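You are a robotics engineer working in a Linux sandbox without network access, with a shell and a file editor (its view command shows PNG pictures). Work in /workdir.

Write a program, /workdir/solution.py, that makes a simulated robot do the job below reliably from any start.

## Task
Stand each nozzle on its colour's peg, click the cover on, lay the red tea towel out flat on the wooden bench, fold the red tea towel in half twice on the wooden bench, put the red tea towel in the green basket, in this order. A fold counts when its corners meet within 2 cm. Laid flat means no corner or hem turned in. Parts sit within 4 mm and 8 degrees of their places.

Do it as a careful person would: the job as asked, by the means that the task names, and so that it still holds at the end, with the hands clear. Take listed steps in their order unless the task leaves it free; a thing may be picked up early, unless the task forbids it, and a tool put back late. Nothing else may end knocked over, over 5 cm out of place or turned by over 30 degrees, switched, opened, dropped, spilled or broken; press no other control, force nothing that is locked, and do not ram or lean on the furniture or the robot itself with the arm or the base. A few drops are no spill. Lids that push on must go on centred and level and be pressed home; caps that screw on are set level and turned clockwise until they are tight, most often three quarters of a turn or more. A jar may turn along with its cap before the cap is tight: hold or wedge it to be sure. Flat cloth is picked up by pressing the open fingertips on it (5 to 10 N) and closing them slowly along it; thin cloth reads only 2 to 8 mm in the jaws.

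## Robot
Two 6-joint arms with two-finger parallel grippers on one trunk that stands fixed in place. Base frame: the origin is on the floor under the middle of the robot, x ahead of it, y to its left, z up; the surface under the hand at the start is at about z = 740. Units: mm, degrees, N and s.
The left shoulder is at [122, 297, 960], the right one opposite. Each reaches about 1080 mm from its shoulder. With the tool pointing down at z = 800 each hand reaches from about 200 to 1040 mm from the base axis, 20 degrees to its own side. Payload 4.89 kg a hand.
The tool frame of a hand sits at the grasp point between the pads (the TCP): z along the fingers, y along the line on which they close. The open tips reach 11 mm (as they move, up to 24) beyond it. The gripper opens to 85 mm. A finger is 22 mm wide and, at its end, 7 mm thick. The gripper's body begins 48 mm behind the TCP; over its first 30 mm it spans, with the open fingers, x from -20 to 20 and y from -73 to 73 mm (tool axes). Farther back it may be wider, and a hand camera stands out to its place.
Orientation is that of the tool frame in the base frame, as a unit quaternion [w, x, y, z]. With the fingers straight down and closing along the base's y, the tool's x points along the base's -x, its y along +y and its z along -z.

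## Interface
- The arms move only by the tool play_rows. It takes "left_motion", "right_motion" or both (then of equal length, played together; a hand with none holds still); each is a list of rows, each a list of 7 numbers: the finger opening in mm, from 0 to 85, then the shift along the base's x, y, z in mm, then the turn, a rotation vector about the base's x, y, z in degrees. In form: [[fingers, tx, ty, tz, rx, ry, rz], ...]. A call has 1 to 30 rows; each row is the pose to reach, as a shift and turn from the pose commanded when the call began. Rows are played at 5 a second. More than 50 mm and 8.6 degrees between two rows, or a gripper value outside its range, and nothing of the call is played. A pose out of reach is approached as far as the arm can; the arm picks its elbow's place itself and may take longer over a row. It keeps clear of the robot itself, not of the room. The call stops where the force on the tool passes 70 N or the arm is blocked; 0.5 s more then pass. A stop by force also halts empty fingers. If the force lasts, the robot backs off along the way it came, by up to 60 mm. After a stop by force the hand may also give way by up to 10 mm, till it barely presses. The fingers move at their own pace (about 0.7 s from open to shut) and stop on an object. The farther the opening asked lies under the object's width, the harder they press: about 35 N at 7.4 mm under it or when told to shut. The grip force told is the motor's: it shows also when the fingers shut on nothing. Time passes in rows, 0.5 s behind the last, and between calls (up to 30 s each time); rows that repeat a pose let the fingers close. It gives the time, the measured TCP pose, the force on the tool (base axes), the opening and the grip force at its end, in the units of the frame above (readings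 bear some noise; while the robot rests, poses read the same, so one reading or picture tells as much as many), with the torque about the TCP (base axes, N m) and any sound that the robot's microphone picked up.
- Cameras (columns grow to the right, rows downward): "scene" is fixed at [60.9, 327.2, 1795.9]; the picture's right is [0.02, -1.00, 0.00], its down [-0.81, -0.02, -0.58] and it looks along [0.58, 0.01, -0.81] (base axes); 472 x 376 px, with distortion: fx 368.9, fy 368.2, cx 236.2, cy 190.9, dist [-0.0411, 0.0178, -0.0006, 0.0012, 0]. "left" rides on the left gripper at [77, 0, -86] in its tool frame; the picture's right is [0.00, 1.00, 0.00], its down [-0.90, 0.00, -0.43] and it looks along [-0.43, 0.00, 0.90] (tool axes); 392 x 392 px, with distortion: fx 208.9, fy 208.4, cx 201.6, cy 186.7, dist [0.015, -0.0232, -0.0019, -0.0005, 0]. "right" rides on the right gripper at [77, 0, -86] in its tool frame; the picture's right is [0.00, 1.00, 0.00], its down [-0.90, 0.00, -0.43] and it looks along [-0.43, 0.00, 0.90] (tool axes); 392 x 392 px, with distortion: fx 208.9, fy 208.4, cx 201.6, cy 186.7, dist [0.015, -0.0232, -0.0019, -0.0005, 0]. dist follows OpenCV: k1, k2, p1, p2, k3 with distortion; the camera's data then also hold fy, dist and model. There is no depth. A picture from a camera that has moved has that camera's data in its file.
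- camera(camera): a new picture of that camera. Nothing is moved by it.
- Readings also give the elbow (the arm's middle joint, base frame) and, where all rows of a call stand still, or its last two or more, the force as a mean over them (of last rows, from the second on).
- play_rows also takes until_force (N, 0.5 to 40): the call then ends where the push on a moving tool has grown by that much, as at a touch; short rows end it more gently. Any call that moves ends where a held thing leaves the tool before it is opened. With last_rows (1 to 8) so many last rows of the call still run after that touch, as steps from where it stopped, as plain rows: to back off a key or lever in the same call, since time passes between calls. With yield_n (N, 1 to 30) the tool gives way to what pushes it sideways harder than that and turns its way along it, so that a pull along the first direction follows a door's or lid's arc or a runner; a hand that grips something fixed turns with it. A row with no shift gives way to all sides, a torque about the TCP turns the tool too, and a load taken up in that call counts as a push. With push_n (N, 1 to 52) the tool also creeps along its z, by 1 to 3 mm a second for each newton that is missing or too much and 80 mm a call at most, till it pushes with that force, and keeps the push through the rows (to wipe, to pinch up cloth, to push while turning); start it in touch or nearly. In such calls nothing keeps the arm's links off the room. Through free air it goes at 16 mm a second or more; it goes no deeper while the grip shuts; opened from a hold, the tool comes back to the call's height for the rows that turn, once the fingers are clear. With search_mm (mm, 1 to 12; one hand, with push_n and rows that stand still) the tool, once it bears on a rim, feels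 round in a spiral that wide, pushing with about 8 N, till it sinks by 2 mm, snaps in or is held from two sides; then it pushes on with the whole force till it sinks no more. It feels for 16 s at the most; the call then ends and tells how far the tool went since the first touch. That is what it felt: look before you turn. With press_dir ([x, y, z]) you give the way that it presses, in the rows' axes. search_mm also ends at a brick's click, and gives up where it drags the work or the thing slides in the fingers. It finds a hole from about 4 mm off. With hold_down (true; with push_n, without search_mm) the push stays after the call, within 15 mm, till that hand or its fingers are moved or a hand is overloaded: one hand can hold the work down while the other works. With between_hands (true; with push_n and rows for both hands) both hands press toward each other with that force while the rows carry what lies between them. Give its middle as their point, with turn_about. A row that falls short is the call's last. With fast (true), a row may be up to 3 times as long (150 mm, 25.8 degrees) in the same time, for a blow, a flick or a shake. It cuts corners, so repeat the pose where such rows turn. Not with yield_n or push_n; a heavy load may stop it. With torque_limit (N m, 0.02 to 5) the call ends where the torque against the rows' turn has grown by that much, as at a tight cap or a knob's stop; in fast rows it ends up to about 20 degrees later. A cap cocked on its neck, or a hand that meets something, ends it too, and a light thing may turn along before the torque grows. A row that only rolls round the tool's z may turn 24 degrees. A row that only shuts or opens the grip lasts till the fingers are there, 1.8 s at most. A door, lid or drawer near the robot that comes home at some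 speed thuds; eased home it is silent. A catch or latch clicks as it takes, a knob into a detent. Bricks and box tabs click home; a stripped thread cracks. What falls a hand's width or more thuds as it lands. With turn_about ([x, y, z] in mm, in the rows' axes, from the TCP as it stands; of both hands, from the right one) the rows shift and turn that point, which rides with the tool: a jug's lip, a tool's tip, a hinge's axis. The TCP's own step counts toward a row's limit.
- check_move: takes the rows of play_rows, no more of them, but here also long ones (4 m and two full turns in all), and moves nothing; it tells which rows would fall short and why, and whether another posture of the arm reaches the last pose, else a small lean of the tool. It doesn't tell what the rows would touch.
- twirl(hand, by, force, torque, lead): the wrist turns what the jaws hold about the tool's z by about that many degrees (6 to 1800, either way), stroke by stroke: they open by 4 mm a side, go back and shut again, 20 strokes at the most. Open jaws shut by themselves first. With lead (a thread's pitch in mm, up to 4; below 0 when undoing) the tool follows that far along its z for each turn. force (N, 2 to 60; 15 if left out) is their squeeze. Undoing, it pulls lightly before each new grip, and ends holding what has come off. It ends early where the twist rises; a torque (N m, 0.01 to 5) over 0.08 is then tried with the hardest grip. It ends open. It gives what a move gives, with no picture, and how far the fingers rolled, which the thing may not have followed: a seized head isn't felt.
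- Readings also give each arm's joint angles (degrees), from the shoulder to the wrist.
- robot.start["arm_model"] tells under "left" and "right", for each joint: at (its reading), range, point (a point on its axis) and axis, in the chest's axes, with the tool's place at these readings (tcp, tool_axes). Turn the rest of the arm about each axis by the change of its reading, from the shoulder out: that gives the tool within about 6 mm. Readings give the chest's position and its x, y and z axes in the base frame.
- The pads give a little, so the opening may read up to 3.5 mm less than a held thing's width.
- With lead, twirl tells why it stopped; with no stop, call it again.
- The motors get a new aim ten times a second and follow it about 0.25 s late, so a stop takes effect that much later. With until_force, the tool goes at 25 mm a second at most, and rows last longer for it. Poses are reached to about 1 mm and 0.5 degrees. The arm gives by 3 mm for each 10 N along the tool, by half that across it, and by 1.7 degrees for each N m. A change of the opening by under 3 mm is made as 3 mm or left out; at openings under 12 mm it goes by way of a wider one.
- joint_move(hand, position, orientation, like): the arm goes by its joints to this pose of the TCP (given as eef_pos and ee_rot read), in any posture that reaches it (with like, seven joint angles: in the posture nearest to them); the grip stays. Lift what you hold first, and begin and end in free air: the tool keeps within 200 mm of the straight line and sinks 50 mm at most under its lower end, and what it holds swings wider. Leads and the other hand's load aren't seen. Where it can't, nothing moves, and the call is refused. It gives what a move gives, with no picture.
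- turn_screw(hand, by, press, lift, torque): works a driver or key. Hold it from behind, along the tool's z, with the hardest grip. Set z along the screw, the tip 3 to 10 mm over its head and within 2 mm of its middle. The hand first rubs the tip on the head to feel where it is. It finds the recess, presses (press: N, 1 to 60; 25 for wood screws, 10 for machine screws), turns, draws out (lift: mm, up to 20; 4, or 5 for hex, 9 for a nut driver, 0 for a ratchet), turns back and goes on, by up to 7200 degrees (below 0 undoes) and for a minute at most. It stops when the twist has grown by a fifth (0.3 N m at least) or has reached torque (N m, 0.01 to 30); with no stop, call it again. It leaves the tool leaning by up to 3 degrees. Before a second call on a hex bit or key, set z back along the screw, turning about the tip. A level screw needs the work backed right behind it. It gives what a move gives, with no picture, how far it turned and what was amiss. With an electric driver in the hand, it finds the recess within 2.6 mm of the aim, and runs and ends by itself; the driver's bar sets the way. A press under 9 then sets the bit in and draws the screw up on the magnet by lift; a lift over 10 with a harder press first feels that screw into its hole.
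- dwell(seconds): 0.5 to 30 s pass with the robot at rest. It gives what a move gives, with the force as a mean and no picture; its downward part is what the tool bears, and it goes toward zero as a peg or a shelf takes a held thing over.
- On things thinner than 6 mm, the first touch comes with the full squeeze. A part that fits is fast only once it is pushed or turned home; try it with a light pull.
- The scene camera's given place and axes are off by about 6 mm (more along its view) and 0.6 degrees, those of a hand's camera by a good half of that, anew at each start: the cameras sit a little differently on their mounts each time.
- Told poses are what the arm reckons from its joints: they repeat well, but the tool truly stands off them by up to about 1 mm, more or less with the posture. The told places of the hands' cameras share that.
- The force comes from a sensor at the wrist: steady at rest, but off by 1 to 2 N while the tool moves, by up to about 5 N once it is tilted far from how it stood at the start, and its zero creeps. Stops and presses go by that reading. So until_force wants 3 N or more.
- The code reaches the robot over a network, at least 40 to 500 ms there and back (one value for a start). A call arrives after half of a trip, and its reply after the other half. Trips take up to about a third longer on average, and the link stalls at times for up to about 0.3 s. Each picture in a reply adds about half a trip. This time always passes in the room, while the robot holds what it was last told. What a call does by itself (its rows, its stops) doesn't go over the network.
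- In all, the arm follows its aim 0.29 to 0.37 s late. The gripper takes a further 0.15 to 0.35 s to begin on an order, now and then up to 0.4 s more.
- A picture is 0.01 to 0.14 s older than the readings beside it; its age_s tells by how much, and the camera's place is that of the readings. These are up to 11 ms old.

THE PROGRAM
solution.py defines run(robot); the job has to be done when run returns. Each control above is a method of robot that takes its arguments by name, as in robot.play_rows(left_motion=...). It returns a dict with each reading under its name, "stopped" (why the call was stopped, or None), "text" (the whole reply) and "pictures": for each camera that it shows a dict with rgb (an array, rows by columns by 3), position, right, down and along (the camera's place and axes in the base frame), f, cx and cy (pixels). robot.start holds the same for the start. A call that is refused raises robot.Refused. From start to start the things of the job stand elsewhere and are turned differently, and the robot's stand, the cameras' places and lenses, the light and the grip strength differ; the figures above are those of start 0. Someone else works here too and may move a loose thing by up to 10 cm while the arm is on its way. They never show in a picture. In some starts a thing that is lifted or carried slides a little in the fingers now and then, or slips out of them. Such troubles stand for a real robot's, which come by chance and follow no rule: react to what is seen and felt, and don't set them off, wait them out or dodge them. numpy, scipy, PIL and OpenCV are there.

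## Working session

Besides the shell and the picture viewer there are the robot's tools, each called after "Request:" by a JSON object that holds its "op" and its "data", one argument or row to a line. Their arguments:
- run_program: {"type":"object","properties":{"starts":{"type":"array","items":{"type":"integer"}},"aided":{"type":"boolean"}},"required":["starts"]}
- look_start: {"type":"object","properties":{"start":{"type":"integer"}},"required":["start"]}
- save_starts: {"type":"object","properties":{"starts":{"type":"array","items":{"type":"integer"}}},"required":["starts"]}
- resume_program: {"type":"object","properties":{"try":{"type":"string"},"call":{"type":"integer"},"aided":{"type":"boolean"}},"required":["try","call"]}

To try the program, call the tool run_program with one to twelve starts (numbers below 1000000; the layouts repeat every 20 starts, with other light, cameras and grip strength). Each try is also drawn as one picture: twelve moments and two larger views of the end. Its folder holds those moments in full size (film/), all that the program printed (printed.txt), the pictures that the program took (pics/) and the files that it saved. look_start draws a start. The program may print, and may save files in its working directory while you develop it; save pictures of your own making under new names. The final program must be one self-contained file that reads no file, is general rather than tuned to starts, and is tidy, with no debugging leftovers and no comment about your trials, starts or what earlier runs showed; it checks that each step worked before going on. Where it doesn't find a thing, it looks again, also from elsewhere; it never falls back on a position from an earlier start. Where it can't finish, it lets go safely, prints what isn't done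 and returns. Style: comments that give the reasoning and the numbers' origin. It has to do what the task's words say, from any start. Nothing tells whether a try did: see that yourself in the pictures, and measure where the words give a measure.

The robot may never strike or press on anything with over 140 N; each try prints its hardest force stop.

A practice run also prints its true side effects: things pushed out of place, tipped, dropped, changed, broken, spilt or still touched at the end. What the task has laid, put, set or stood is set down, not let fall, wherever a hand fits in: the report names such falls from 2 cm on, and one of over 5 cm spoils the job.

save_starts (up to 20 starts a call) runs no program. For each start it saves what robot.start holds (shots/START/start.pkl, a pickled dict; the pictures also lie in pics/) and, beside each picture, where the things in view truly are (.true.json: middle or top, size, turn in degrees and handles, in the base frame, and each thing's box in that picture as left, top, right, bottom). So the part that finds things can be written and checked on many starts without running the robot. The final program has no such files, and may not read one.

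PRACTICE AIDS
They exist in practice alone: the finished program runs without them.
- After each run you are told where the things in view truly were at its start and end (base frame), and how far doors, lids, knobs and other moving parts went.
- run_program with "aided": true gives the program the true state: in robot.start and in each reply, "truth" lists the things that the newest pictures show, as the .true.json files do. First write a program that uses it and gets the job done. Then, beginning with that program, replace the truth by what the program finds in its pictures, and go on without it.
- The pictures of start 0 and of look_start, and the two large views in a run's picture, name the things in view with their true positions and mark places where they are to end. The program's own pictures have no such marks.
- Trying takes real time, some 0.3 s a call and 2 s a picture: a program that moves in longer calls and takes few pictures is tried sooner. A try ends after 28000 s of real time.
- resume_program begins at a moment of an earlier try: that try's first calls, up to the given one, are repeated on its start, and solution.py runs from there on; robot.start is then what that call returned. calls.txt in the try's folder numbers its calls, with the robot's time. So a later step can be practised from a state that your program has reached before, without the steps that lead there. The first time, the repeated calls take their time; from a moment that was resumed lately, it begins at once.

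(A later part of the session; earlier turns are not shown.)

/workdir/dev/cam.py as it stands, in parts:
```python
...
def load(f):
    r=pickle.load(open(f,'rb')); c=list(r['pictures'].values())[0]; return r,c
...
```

View /workdir/tmp/b.png

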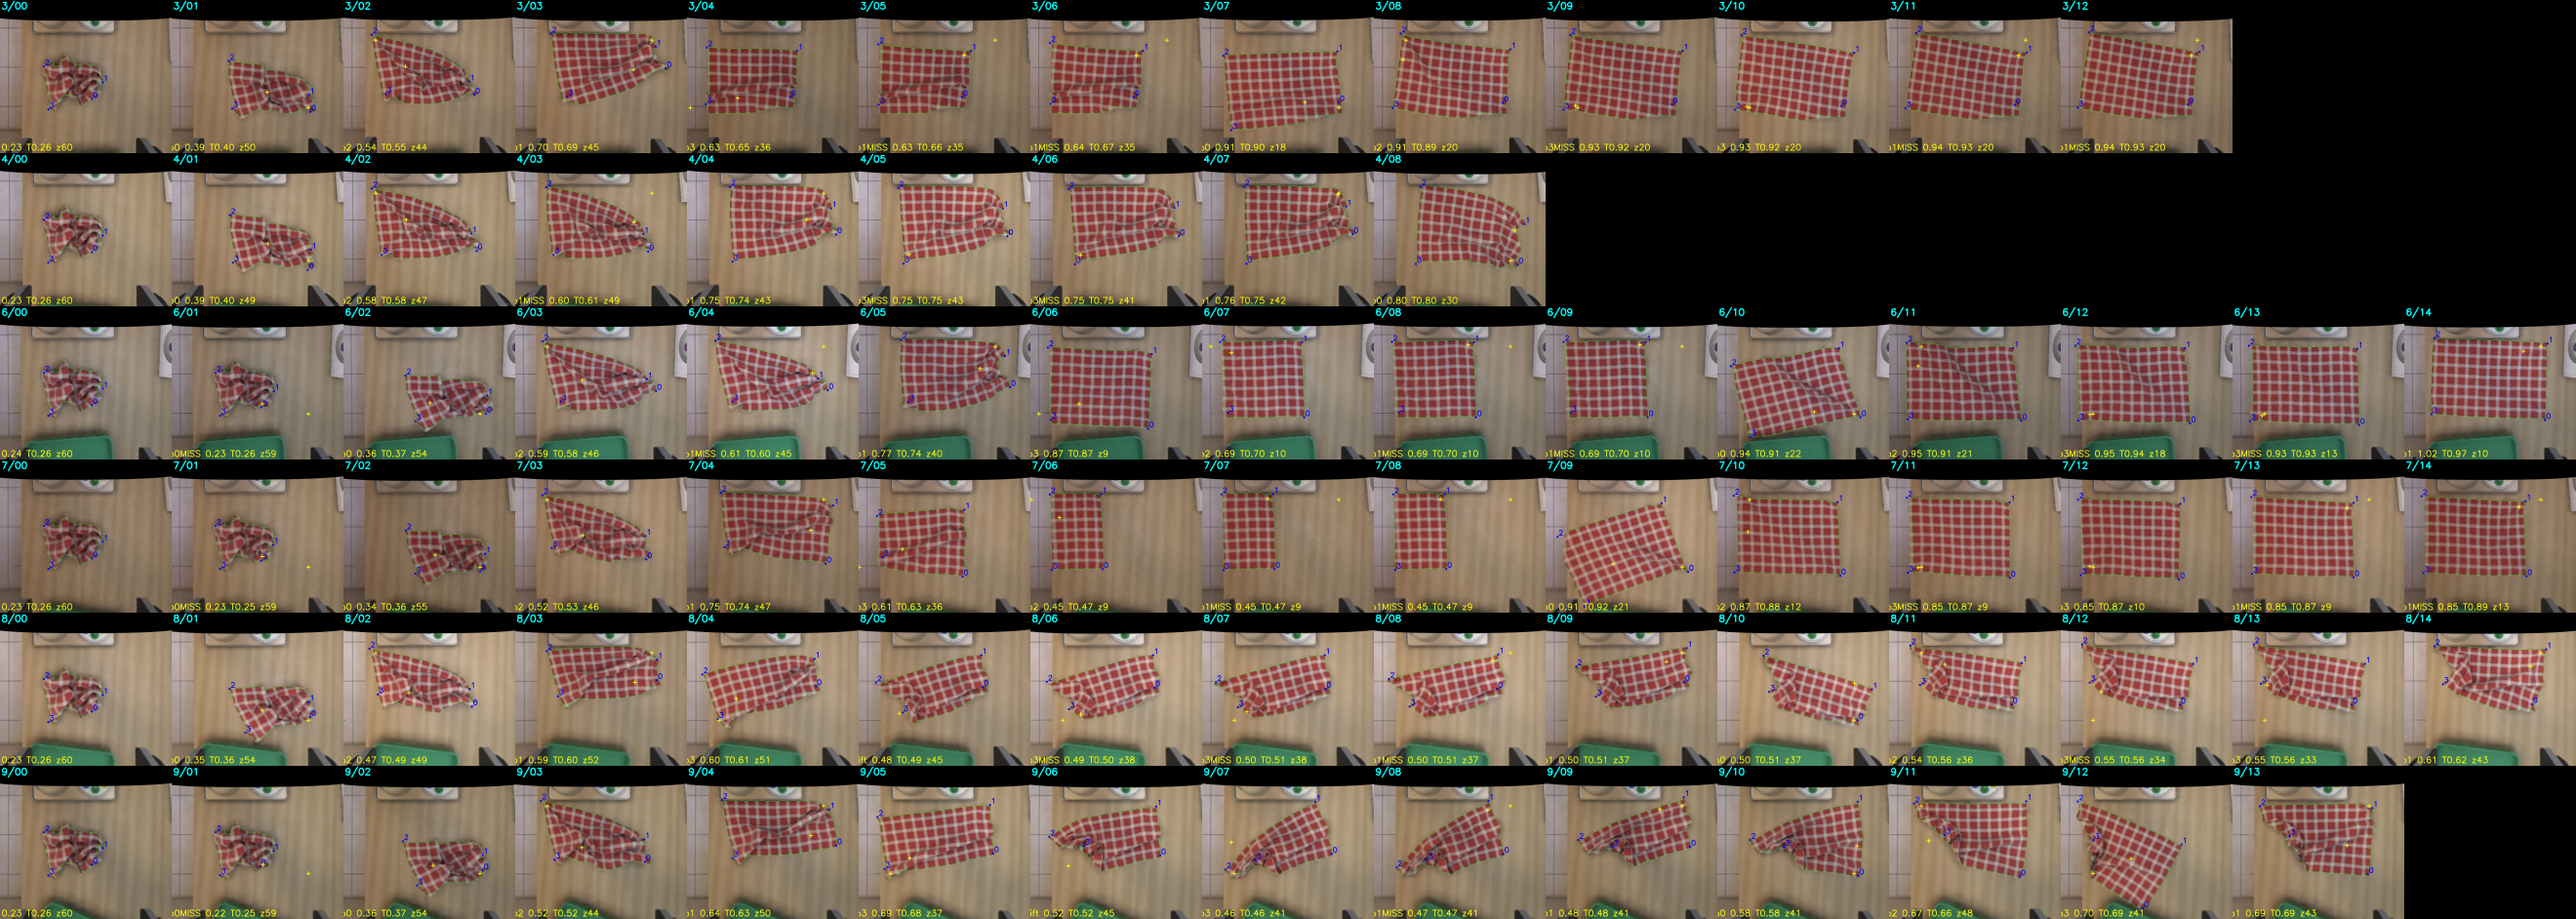

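View /workdir/tmp/a.png

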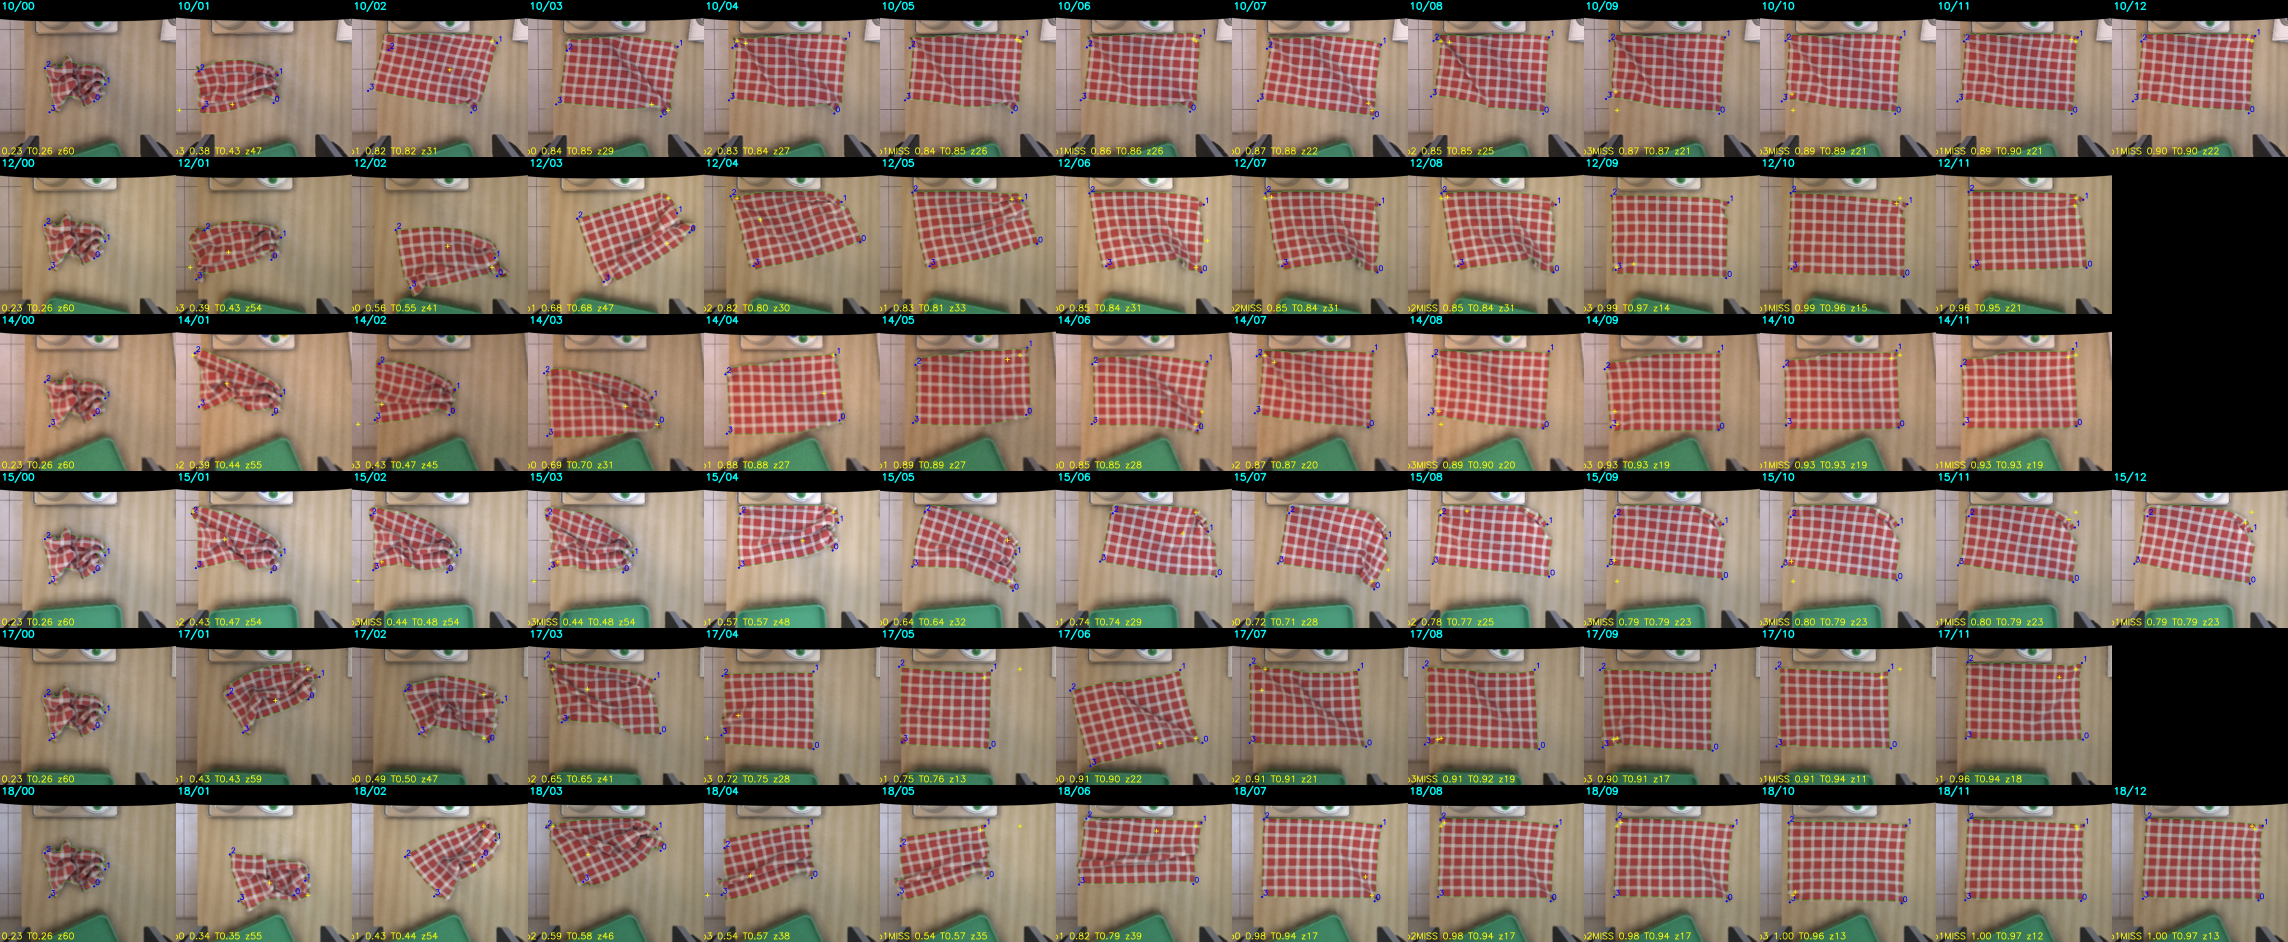

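```bash
cd /workdir; cat src/p0_head.py; cat src/p2_cloth.py; cat dev/hook.py; cat dev/r2.py; cat dev/grid.py
```

```text
"""Stand six nozzles on their pegs, click the cover on, spread a tea towel, fold it twice, put it in its basket.

Units are mm, degrees and N in the robot's base frame.  The left hand does all the work, as the right one does not
reach the free part of the bench.  Every place comes from the left hand's camera; the constants below are sizes of
the robot and of the parts.
"""
import itertools

import cv2
import numpy as np
from scipy import ndimage
from scipy.optimize import least_squares
from scipy.spatial.transform import Rotation

BENCH = 740.0            # height of the work top, from the robot's description
CAMERA_AHEAD = 77.0      # the hand camera stands this far out along the tool's x
UP = np.array([0.0, 0.0, 1.0])


class Failed(Exception):
    """A step of the job could not be done."""


# ---------------------------------------------------------------------------------------------------- geometry

def unit(vector):
    vector = np.asarray(vector, float)
    return vector / max(np.linalg.norm(vector), 1e-9)


def distance(p, q):
    return np.linalg.norm(np.asarray(p, float) - q, axis=-1)


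def heading(vector):
    return float(np.degrees(np.arctan2(vector[1], vector[0])))


def direction(degrees):
    return np.stack([np.cos(np.radians(degrees)), np.sin(np.radians(degrees))], axis=-1)


def left_of(vector):
    return np.array([-vector[1], vector[0]])


def wrap(degrees, period=360.0):
    return (degrees + period / 2) % period - period / 2


def at(xy, z):
    """Points of the plane lifted to the height z."""
    xy = np.asarray(xy, float)
    return np.concatenate([xy, np.full(xy.shape[:-1] + (1,), float(z))], axis=-1)


def circle(xy, z, radius, count=36):
    return at(np.asarray(xy) + radius * direction(np.arange(count) * 360 / count), z)


def turned(axis, degrees):
    return Rotation.from_rotvec(unit(axis) * degrees, degrees=True).as_matrix()


def downward(yaw, lean=0.0):
    """Fingers down, closing across the heading `yaw`, with the camera behind; `lean` tips them along it."""
    return turned(UP, yaw) @ turned([0, 1, 0], -lean) @ np.diag([-1.0, 1.0, -1.0])


def tip_reach(gap):
    """How far the fingertips lie beyond the TCP: they swing on 57 mm links, from 11 mm open to 24 mm shut."""
    return np.sqrt(57.0 ** 2 - (gap / 2 - 6) ** 2) - 33.0


# --------------------------------------------------------------------------------------------------------- arm

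class Arm:
    """One arm, moved by absolute poses."""

    def __init__(self, robot, hand):
        self.robot, self.hand = robot, hand
        self.axis = np.array(robot.start["arm_model"][hand]["point"][0][:2])
        self.mount = np.zeros(6)      # shift and turn of the camera off its told place, in its own axes
        self.asked_gap = 85.0
        self._read(robot.start)

    def _read(self, reply):
        self.reply = reply
        self.position = np.array(reply[self.hand + "_eef_pos"], float)
        w, x, y, z = reply[self.hand + "_ee_rot"]
        self.axes = Rotation.from_quat([x, y, z, w]).as_matrix()
        self.force = np.array(reply[self.hand + "_force"], float)
        self.gap = reply[self.hand + "_finger_gap"]
        # Rows count from the commanded pose, which under load lies beyond the measured one by the arm's give:
        # 0.3 mm/N along the tool and half that across.  Readings under 2.5 N may be the sensor's drift.
        self.commanded = self.position.copy()
        if np.linalg.norm(self.force) > 2.5:
            self.commanded -= self.axes @ (self.axes.T @ self.force * [0.15, 0.15, 0.3])

    def play(self, poses, **options):
        """Play (gap, position, axes) rows.  Returns why the call was stopped, or None."""
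        for first in range(0, len(poses), 30):
            part = poses[first:first + 30]
            rows = [[float(gap), *map(float, position - self.commanded),
                     *map(float, Rotation.from_matrix(axes @ self.axes.T).as_rotvec(degrees=True))]
                    for gap, position, axes in part]
            self._read(self.robot.play_rows(**{self.hand + "_motion": rows}, **options))
            self.asked_gap = part[-1][0]
            if self.reply["stopped"]:
                return self.reply["stopped"]
        return None

    def move(self, *waypoints, gap=None, step=45.0, rest=1, **options):
        """Go through (position, axes) waypoints on straight lines; axes of None keep the orientation."""
        gap = self.asked_gap if gap is None else gap
        position, axes, poses = self.commanded, self.axes, []
        for goal, goal_axes in waypoints:
            goal, goal_axes = np.asarray(goal, float), axes if goal_axes is None else goal_axes
            turn = Rotation.from_matrix(goal_axes @ axes.T).as_rotvec(degrees=True)
            # A row may take 50 mm and 8.6 degrees.
            count = max(1, int(np.ceil(max(distance(goal, position) / step, np.linalg.norm(turn) / 7.5))))
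            poses += [(gap, position + (goal - position) * share,
                       Rotation.from_rotvec(turn * share, degrees=True).as_matrix() @ axes)
                      for share in np.arange(1, count + 1) / count]
            position, axes = goal, goal_axes
        return self.play(poses + [(gap, position, axes)] * rest, **options)

    def travel(self, goal, axes, height, gap=None):
        """Rise to `height`, cross over and come down on the goal."""
        start, goal = self.commanded, np.asarray(goal, float)
        route = [(at(start[:2], height), None)] if start[2] < height - 3 else []
        # The wrist cannot turn through the heading that points back at the arm's base, so a long turn is split.
        before = wrap(heading(self.axes[:, 1]) - 90 - self.outward(start))
        after = wrap(heading(axes[:, 1]) - 90 - self.outward(goal))
        over = at(goal[:2], max(height, goal[2]))
        if abs(after - before) > 140:
            middle = (at(start[:2], max(height, start[2])) + over) / 2
            route.append((middle, downward(self.outward(middle) + (before + after) / 2)))
        route.append((over, axes))
        if goal[2] < height - 0.5:
            route.append((goal, axes))
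        stopped = self.move(*route, gap=gap)
        if stopped:
            raise Failed(f"the arm was stopped on its way ({stopped})")

    def grip(self, gap):
        """Set the fingers and return the opening they come to."""
        self.play([(gap, self.commanded, self.axes)] * 3)
        return self.gap

    def outward(self, xy):
        """Heading of the arm's plane when the hand is at xy; the wrist stands 133 mm to the side of that plane."""
        offset = np.asarray(xy)[:2] - self.axis
        return heading(offset) + np.degrees(np.arcsin(min(133 / np.linalg.norm(offset), 1)))

    def easy_yaw(self, xy, yaw):
        """Of the two headings that close the fingers on the same line, the one nearer the wrist's middle."""
        return self.outward(xy) + wrap(yaw - self.outward(xy), 180)

    def look(self):
        return View(self.robot.camera(camera=self.hand)["pictures"][self.hand], self.mount)

    def look_down_on(self, xy, z, yaw=None, gap=None, height=860.0):
        """Take a picture with the camera straight above xy and the TCP at the height z."""
        yaw = self.outward(xy) if yaw is None else yaw
        self.travel(at(xy + CAMERA_AHEAD * direction(yaw), z), downward(yaw), min(height, z), gap)
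        return self.look()


# ------------------------------------------------------------------------------------------------------ camera

class View:
    """A picture of a hand camera, with the camera's place corrected by `mount`."""

    def __init__(self, picture, mount):
        self.picture, self.rgb = picture, picture["rgb"]
        told = np.array([picture["right"], picture["down"], picture["along"]], float)
        self.axes = Rotation.from_rotvec(mount[3:], degrees=True).as_matrix() @ told
        self.position = np.array(picture["position"], float) + mount[:3] @ told
        self.lens = np.array([[picture["f"], 0, picture["cx"]], [0, picture["fy"], picture["cy"]], [0, 0, 1]])
        self.distortion = np.array(picture["dist"], float)

    def pixels(self, points):
        local = (np.asarray(points, float) - self.position) @ self.axes.T
        depth = np.maximum(local[..., 2], 1.0)
        x, y = local[..., 0] / depth, local[..., 1] / depth
        k1, k2, p1, p2, k3 = self.distortion
        r2 = np.minimum(x * x + y * y, 2.2)    # beyond the picture's corners the polynomial would fold back
        radial = 1 + r2 * (k1 + r2 * (k2 + r2 * k3))
        u = x * radial + 2 * p1 * x * y + p2 * (r2 + 2 * x * x)
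        v = y * radial + 2 * p2 * x * y + p1 * (r2 + 2 * y * y)
        return np.stack([u, v], axis=-1) * self.lens.diagonal()[:2] + self.lens[:2, 2]

    def on_plane(self, pixel, z):
        x, y = cv2.undistortPoints(np.array([[pixel]], float), self.lens, self.distortion).ravel()
        ray = np.array([x, y, 1.0]) @ self.axes
        return (self.position + ray * (z - self.position[2]) / min(ray[2], -0.05))[:2]

    def sample(self, image, points):
        """Values of an image of this view at a grid of points in the room."""
        where = self.pixels(points).astype(np.float32)
        return cv2.remap(image, where[..., 0], where[..., 1], cv2.INTER_LINEAR)

    def hsv(self):
        return cv2.cvtColor(cv2.GaussianBlur(self.rgb.astype(np.float32) / 255, (0, 0), 0.8), cv2.COLOR_RGB2HSV)


# ------------------------------------------------------------------------------------------------ cloth basics

TOWEL = np.array([290.0, 430.0])     # width and length, measured when it lay flat
CLOTH = BENCH + 2.0
PINCH_GAP = 32.0


def disc(radius):
    return cv2.getStructuringElement(cv2.MORPH_ELLIPSE, (2 * radius + 1, 2 * radius + 1))


def redness(rgb):
    """About 0.4 on the towel's red checks, 0.15 on its stripes, and under 0.05 on wood, steel and floor."""
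    red, green, blue = np.moveaxis(rgb.astype(np.float32), -1, 0)
    return (red - green - 1.2 * np.maximum(green - blue, 0)) / (red + green + 20)


class Zone:
    """The free part of the bench.  Its axes run along the front edge, away from the robot, and into the bench."""

    def __init__(self, centre, along, inward, edge):
        self.centre, self.axes, self.edge = centre, np.array([along, inward]), edge
        self.first = np.array([-300, -340])
        self.grid = self.to_base(self.first + np.moveaxis(np.mgrid[:600, :680], 0, -1))

    def to_base(self, local):
        return self.centre + np.asarray(local, float) @ self.axes

    def to_local(self, xy):
        return (np.asarray(xy, float)[..., :2] - self.centre) @ self.axes.T


class Towel:
    """The towel's outline in a plan of the zone, at 1 mm a pixel."""

    def __init__(self, view, zone):
        self.zone, self.view = zone, view
        self.plan = view.sample(view.rgb, at(zone.grid, CLOTH))
        self.red = redness(cv2.GaussianBlur(self.plan, (0, 0), 1.2))
        mask = cv2.morphologyEx((self.red > 0.13).astype(np.uint8), cv2.MORPH_OPEN, disc(1))
        mask = cv2.morphologyEx(mask, cv2.MORPH_CLOSE, disc(11))
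        outlines, _ = cv2.findContours(mask, cv2.RETR_EXTERNAL, cv2.CHAIN_APPROX_NONE)
        outline = max(outlines, key=cv2.contourArea)
        self.mask = cv2.drawContours(np.zeros_like(mask), [outline], -1, 1, -1)
        self.outline = outline[:, 0, ::-1] + zone.first.astype(float)
        self.depth = cv2.distanceTransform(self.mask, cv2.DIST_L2, 3)
        self.share = self.mask.sum() / TOWEL.prod()

    def inside(self, local):
        """How far points lie inside the outline."""
        return ndimage.map_coordinates(self.depth, np.moveaxis(np.asarray(local) - self.zone.first, -1, 0), order=0)

    def pinch_spot(self, way, gap=PINCH_GAP):
        """The point farthest along `way` where both fingertips, closing across it, land on cloth on the bench."""
        points = np.argwhere(self.mask[::2, ::2]) * 2.0 + self.zone.first
        tips = points[:, None] + np.outer([-1, 1], left_of(way)) * (gap / 2 + 3)
        good = (self.inside(tips).min(axis=1) > 4) & (tips[..., 1].min(axis=1) > self.zone.edge + 10)
        return points[good][np.argmax(points[good] @ way)]


def look_at_towel(arm, zone):
    """One picture of the whole zone: from 450 mm up the camera sees 130 mm behind it and 270 mm ahead."""
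    view = arm.look_down_on(zone.to_base([-70, 0]), BENCH + 365, heading(zone.axes[0]), gap=85, height=CLEAR + 60)
    return Towel(view, zone)


def lean_needed(arm, xy):
    """The arm reaches 920 mm with the fingers down, and up to 1060 mm with them leaning outward."""
    return float(np.interp(distance(xy, arm.axis), [875, 925, 970, 1010, 1040], [0, 12, 24, 35, 50]))


def carrying(arm, xy, yaw):
    """Orientation with this heading that reaches xy."""
    return turned(at(left_of(direction(arm.outward(xy))), 0), -lean_needed(arm, xy)) @ downward(yaw)


def tool_at(xy, height, axes):
    """TCP for which the lowest corner of the shut fingertips (22 by 14 mm) is this high over the bench at xy."""
    return at(xy, BENCH + height + 11 * abs(axes[2, 0]) + 7 * abs(axes[2, 1])) - tip_reach(0) * axes[:, 2]


def pinch(arm, xy, yaw, gap=PINCH_GAP, force=7):
    """Press the open fingertips on the cloth and shut them slowly.  Returns the heading used."""
    yaw, lean = arm.easy_yaw(xy, yaw), lean_needed(arm, xy)
    if lean:
        # Both tips touch only if the hand leans along its own heading, which must then be near the arm's.
        off = np.clip(yaw - arm.outward(xy), -35, 35)
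        yaw, lean = arm.outward(xy) + off, lean / np.cos(np.radians(off))
    axes = downward(yaw, lean)
    start = tool_at(xy, 8, axes) + (tip_reach(0) - tip_reach(gap)) * axes[:, 2]
    arm.travel(start, axes, CLEAR + 20, gap)
    gaps = [gap] * 4 + list(np.arange(gap - 7, 4, -7)) + [0] * 3
    arm.play([(opening, arm.commanded, axes) for opening in gaps], push_n=force, press_dir=[0, 0, -1])
    trace("pinch", arm.position, arm.force, arm.gap)
    return yaw


def let_go(arm, gap=PINCH_GAP):
    here, axes = arm.commanded, arm.axes
    arm.play([(gap, here, axes)] * 4 + [(gap, here + rise * UP, axes) for rise in (15, 40, 80)])


def carry(arm, route, yaw, step=25.0):
    """Take the shut fingertips through (xy, height) points."""
    poses = [(xy, height, carrying(arm, xy, yaw)) for xy, height in route]
    return arm.move(*[(tool_at(xy, height, axes), axes) for xy, height, axes in poses], step=step, rest=0)


def drag(arm, zone, spot, goal, way, lift=15, end=5):
    """Pinch the cloth at a spot of the zone and pull it low over the bench to the goal."""
    start, goal = zone.to_base(spot), zone.to_base(goal)
    yaw = pinch(arm, start, heading(way @ zone.axes))
    carry(arm, [(start, lift), (goal, lift), (goal, end)], yaw)
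    held = arm.gap > 0.8
    trace("dragged", arm.gap)
    let_go(arm)
    return held


np.set_printoptions(precision=1, suppress=True, linewidth=200)
_ARM = []
def trace(*a):
    def f(x):
        return ('%.2f' % x) if isinstance(x, float) else x
    print('[%.0f]' % (_ARM[0].reply['clock'] if _ARM else 0), *map(f, a), file=open('trace.txt', 'a'))
def start_no():
    import os; return int(os.getcwd().split('start')[-1])
_N = [0]; _T = {}
_look = Arm.look
def _look2(self):
    rep = self.robot.camera(camera=self.hand)
    _T.clear(); _T.update({t['name']: t for t in rep.get('truth') or []})
    return View(rep['pictures'][self.hand], self.mount)
Arm.look = _look2
def true_zone(robot, a0=-38, b0=-160):
    T = {t['name']: t for t in robot.start['truth']}
    if 'wooden bench' not in T:
        T = {t['name']: t for t in robot.camera(camera='scene')['truth']}
    A, B = direction(45.), direction(-45.)
    return Zone(np.array(T['wooden bench']['top'][:2]) + a0 * A + b0 * B, A, B, -395 - b0)
def true_corners(zone):
    t = _T.get('red tea towel')
    return None if t is None else zone.to_local(t['own_corners'])
def show(t, tag='', marks=()):
    import pickle
    z = t.zone; o = t.plan[:, :, ::-1].copy()
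    px = lambda q: (int(q[1] - z.first[1]), int(q[0] - z.first[0]))
    cv2.polylines(o, [(t.outline - z.first)[:, ::-1].astype(np.int32)], True, (0, 255, 0), 1)
    c = true_corners(z); txt = '%s %.2f' % (tag, t.share)
    if c is not None:
        for i, q in enumerate(c):
            cv2.circle(o, px(q), 4, (255, 0, 0), -1); cv2.putText(o, str(i), px(q + [-6, 4]), 0, 0.9, (255, 0, 0), 2)
        w = _T['red tea towel']; txt += ' T%.2f z%d' % (w['lies_open'], w['top_z'] - 740)
        trace('TOWEL', tag, c.round().astype(int).tolist(), [int(q[2] - 740) for q in w['own_corners']], w['lies_open'], w['top_z'] - 740, t.share)
    for q in marks: cv2.drawMarker(o, px(q), (0, 255, 255), cv2.MARKER_CROSS, 14, 2)
    cv2.putText(o, txt, (8, 590), 0, 1.1, (0, 255, 255), 2)
    cv2.imwrite('v%02d.jpg' % _N[0], o)
    pickle.dump(dict(picture=t.view.picture, mount=_ARM[0].mount, zone=(z.centre, z.axes, z.edge), truth=dict(_T), tag=tag), open('v%02d.pkl' % _N[0], 'wb'))
    _N[0] += 1
def see(arm, zone, tag='', marks=()):
    t = look_at_towel(arm, zone); show(t, tag, marks); return t
SIGNS = np.array([(1, 1), (-1, 1), (-1, -1), (1, -1)], float)
def pull(arm, zone, t, i, extra=(0, 0), lift=15, end=5):
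    way = unit(SIGNS[i])
    for _ in range(2):
        spot = t.pinch_spot(way); goal = SIGNS[i] * (TOWEL / 2 - 17) + extra
        held = drag(arm, zone, spot, goal, way, lift, end)
        t = see(arm, zone, 'p%d%s' % (i, '' if held else 'MISS'), [spot, goal])
        if held: break
    return t
def run(robot):
    arm = Arm(robot, "left"); _ARM.append(arm); zone = true_zone(robot); s = start_no()
    t = see(arm, zone)
    V = {3: 'a', 4: 'b', 6: 'c', 7: 'd', 8: 'e', 9: 'f', 10: 'g', 12: 'h', 14: 'i', 15: 'j', 17: 'k', 18: 'l'}[s]
    P = lambda *a, **k: pull(arm, zone, t, *a, **k)
    if V in 'abcdef':
        for i in (0, 2, 1): t = P(i)
    if V in 'ab':      # corner 3 over the edge, let go in the air
        t = P(3, (0, -110 if V == 'a' else -150))
    if V in 'cd':      # whole front hem over the edge
        t = P(3, (0, -90 if V == 'c' else -120)); t = P(2, (0, -90 if V == 'c' else -120))
    if V in 'ef':      # lift and lay inward
        t = P(3); way = unit(SIGNS[3]); inside, h = (45, 100) if V == 'e' else (60, 130)
        tip = t.outline[np.argmax(t.outline @ way)]; spot = t.pinch_spot(way); spot = spot + way * ((tip - spot) @ way - inside)
        yaw = pinch(arm, zone.to_base(spot), heading(way @ zone.axes) + 90)
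        carry(arm, [(zone.to_base(spot - way * k * h), z) for k, z in [(0, 15), (0.2, h), (0.5, h * .75), (1.1, 8)]], yaw, 20); let_go(arm)
        t = see(arm, zone, 'lift', [spot]); t = P(3)
    if V in 'gh':      # corner 3 first, over the edge
        t = P(3, (0, -110 if V == 'g' else -70))
        for i in ((1, 0, 2) if V == 'g' else (0, 1, 2)): t = P(i)
    if V in 'ij':      # both front corners first
        t = P(2, (0, -60)); t = P(3, (0, -100))
        for i in ((0, 1) if V == 'i' else (1, 0)): t = P(i, (0, -40))
    if V in 'kl':
        for i in ((1, 0, 2) if V == 'k' else (0, 1, 2)): t = P(i, (0, -30), lift=40)
        t = P(3, (0, -110), lift=40)
    for i in (1, 0, 2, 3, 1): t = P(i)
"usage: grid.py run scale sel [starts]  -> tmp/a.png; one row per start; sel is a python slice or list of view numbers"
import sys,glob,cv2,numpy as np,os
run,scale,sel=sys.argv[1],float(sys.argv[2]),sys.argv[3]
ds=sorted(glob.glob(f'/workdir/runs/{run}_start*'),key=lambda d:int(d.split('start')[-1]))
if len(sys.argv)>4 and sys.argv[4]!='all': ds=[d for d in ds if d.split('start')[-1] in sys.argv[4].split(',')]
wrapn=int(sys.argv[5]) if len(sys.argv)>5 else 0
rows=[]
for d in ds:
    fs=sorted(glob.glob(d+'/v*.jpg')); fs=list(np.atleast_1d(eval('np.array(fs)['+sel+']'))) if fs else []
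    ims=[]
    for f in fs:
        im=cv2.imread(f)[20:,20:-10]; cv2.putText(im,d.split('start')[-1]+'/'+os.path.basename(f)[1:3],(5,34),0,1.2,(255,255,0),3)
        ims.append(cv2.resize(im,None,fx=scale,fy=scale,interpolation=cv2.INTER_AREA))
    rows.append(ims)
if wrapn:
    al=[i for r in rows for i in r]; rows=[al[i:i+wrapn] for i in range(0,len(al),wrapn)]
h,w=[i for r in rows for i in r][0].shape[:2]; M=np.zeros((h*len(rows),w*max(map(len,rows)),3),np.uint8)
for y,r in enumerate(rows):
    for x,i in enumerate(r): M[y*h:y*h+h,x*w:x*w+w]=i
cv2.imwrite('/workdir/tmp/a.png',M); print(M.shape)
```

```bash
cd /workdir; cat > tmp/reach.py <<'E'
import pickle,json,glob,numpy as np
A=np.array([.7071,.7071]);B=np.array([.7071,-.7071])
for s in range(20):
    st=pickle.load(open(f'shots/{s}/start.pkl','rb'))
    T={t['name']:t for t in json.load(open(glob.glob(f'shots/{s}/pics/*scene*.true.json')[0]))} if isinstance(json.load(open(glob.glob(f'shots/{s}/pics/*scene*.true.json')[0])),list) else None
    if T is None:
        j=json.load(open(glob.glob(f'shots/{s}/pics/*scene*.true.json')[0])); T={t['name']:t for t in j[[k for k in j if isinstance(j[k],list)][0]]}
    c=np.array(T['wooden bench']['top'][:2]); o=[]
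    for h in ('left','right'):
        p=np.array(st['arm_model'][h]['point'][0][:2])-c; o.append((p@A,p@B))
    r=np.array(o[1]); bk=T.get('green basket'); q=np.array((bk.get('middle') or bk.get('top'))[:2])-c if bk else [0,0]
    print(s,np.round(o).astype(int).tolist(),[int(np.linalg.norm(r-x)) for x in ([-165,-360],[-165,40])],'basket',int(q@A),int(q@B),bk and bk.get('turn'))
print(T['wooden bench']);print(T['red tea towel']);print(T['green basket']); print(list(T))
E
python3 tmp/reach.py; tail -3 runs/014_start18/calls.txt; tail -3 runs/014_start6/calls.txt; grep TOWEL runs/014_start18/trace.txt | tail -2;  grep TOWEL runs/014_start6/trace.txt | tail -1; grep TOWEL runs/014_start12/trace.txt | tail -4; grep -n camera runs/014_start12/calls.txt | tail -4
```

```text
0 [[-521, -653], [-1115, -59]] [996, 955] basket 0 0 None
1 [[-520, -752], [-1114, -158]] [970, 969] basket 0 0 None
2 [[-621, -553], [-1215, 41]] [1123, 1049] basket 0 0 None
3 [[-521, -653], [-1115, -59]] [996, 955] basket 0 0 None
4 [[-521, -653], [-1115, -59]] [996, 955] basket 0 0 None
5 [[-471, -752], [-1065, -158]] [922, 921] basket 0 0 None
6 [[-521, -653], [-1115, -59]] [996, 955] basket 0 0 None
7 [[-521, -653], [-1115, -59]] [996, 955] basket 0 0 None
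8 [[-521, -653], [-1115, -59]] [996, 955] basket 0 0 None
9 [[-521, -653], [-1115, -59]] [996, 955] basket 0 0 None
10 [[-521, -653], [-1115, -59]] [996, 955] basket 0 0 None
11 [[-621, -703], [-1215, -109]] [1079, 1060] basket 0 0 None
12 [[-521, -653], [-1115, -59]] [996, 955] basket 0 0 None
13 [[-621, -602], [-1215, -8]] [1107, 1050] basket 0 0 None
14 [[-521, -653], [-1115, -59]] [996, 955] basket 0 0 None
15 [[-521, -653], [-1115, -59]] [996, 955] basket 0 0 None
16 [[-620, -653], [-1214, -59]] [1091, 1053] basket 0 0 None
17 [[-521, -653], [-1115, -59]] [996, 955] basket 0 0 None
18 [[-521, -653], [-1115, -59]] [996, 955] basket 0 0 None
19 [[-520, -752], [-1114, -158]] [970, 969] basket 0 0 None
{'name': 'wooden bench', 'top': [960.0, 256.0, 740.0], 'size': [1190.0, 790.0], 'yaw': -135.0}
{'name': 'red tea towel', 'centre': [812.0, 389.0, 759.0], 'corners': [[846.0, 287.0, 756.0], [922.0, 349.0, 741.0], [820.0, 535.0, 741.0], [690.0, 435.0, 757.0]], 'top_z': 800.0, 'own_corners': [[909.0, 390.0, 741.0], [893.0, 317.0, 741.0], [693.0, 431.0, 741.0], [820.0, 535.0, 741.0]], 'lies_open': 0.26, 'box': [171, 156, 230, 198]}
72 222.3 s play_rows
73 227.7 s play_rows
74 227.9 s camera
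84 285.5 s play_rows
85 290.6 s play_rows
86 290.8 s camera
[203] TOWEL p1MISS [[150, 218], [-130, 228], [-149, -201], [147, -212]] [12, 3, 1, 1] 0.97 12.00 1.00
[228] TOWEL p1MISS [[148, 223], [-128, 238], [-152, -194], [142, -206]] [12, 2, 1, 1] 0.97 13.00 1.00
[291] TOWEL p1 [[152, 214], [-139, 224], [-159, -204], [129, -217]] [6, 2, 10, 1] 0.97 10.00 1.02
[147] TOWEL p2MISS [[148, 219], [-103, 228], [-146, -196], [125, -135]] [9, 1, 1, 1] 0.84 31.00 0.85
[166] TOWEL p3 [[168, 207], [-111, 214], [-137, -218], [138, -202]] [3, 5, 1, 1] 0.97 14.00 0.99
[190] TOWEL p1MISS [[164, 212], [-106, 226], [-147, -207], [134, -203]] [4, 3, 1, 1] 0.96 15.00 0.99
[213] TOWEL p1 [[131, 237], [-122, 225], [-151, -200], [128, -182]] [4, 4, 1, 1] 0.95 21.00 0.96
50:50 146.9 s camera
56:56 165.9 s camera
62:62 190.0 s camera
68:68 213.5 s cameraTraceback (most recent call last):
  File "/workdir/tmp/reach.py", line 13, in <module>
    print(T['wooden bench']);print(T['red tea towel']);print(T['green basket']); print(list(T))
                                                             ~^^^^^^^^^^^^^^^^
KeyError: 'green basket'
```

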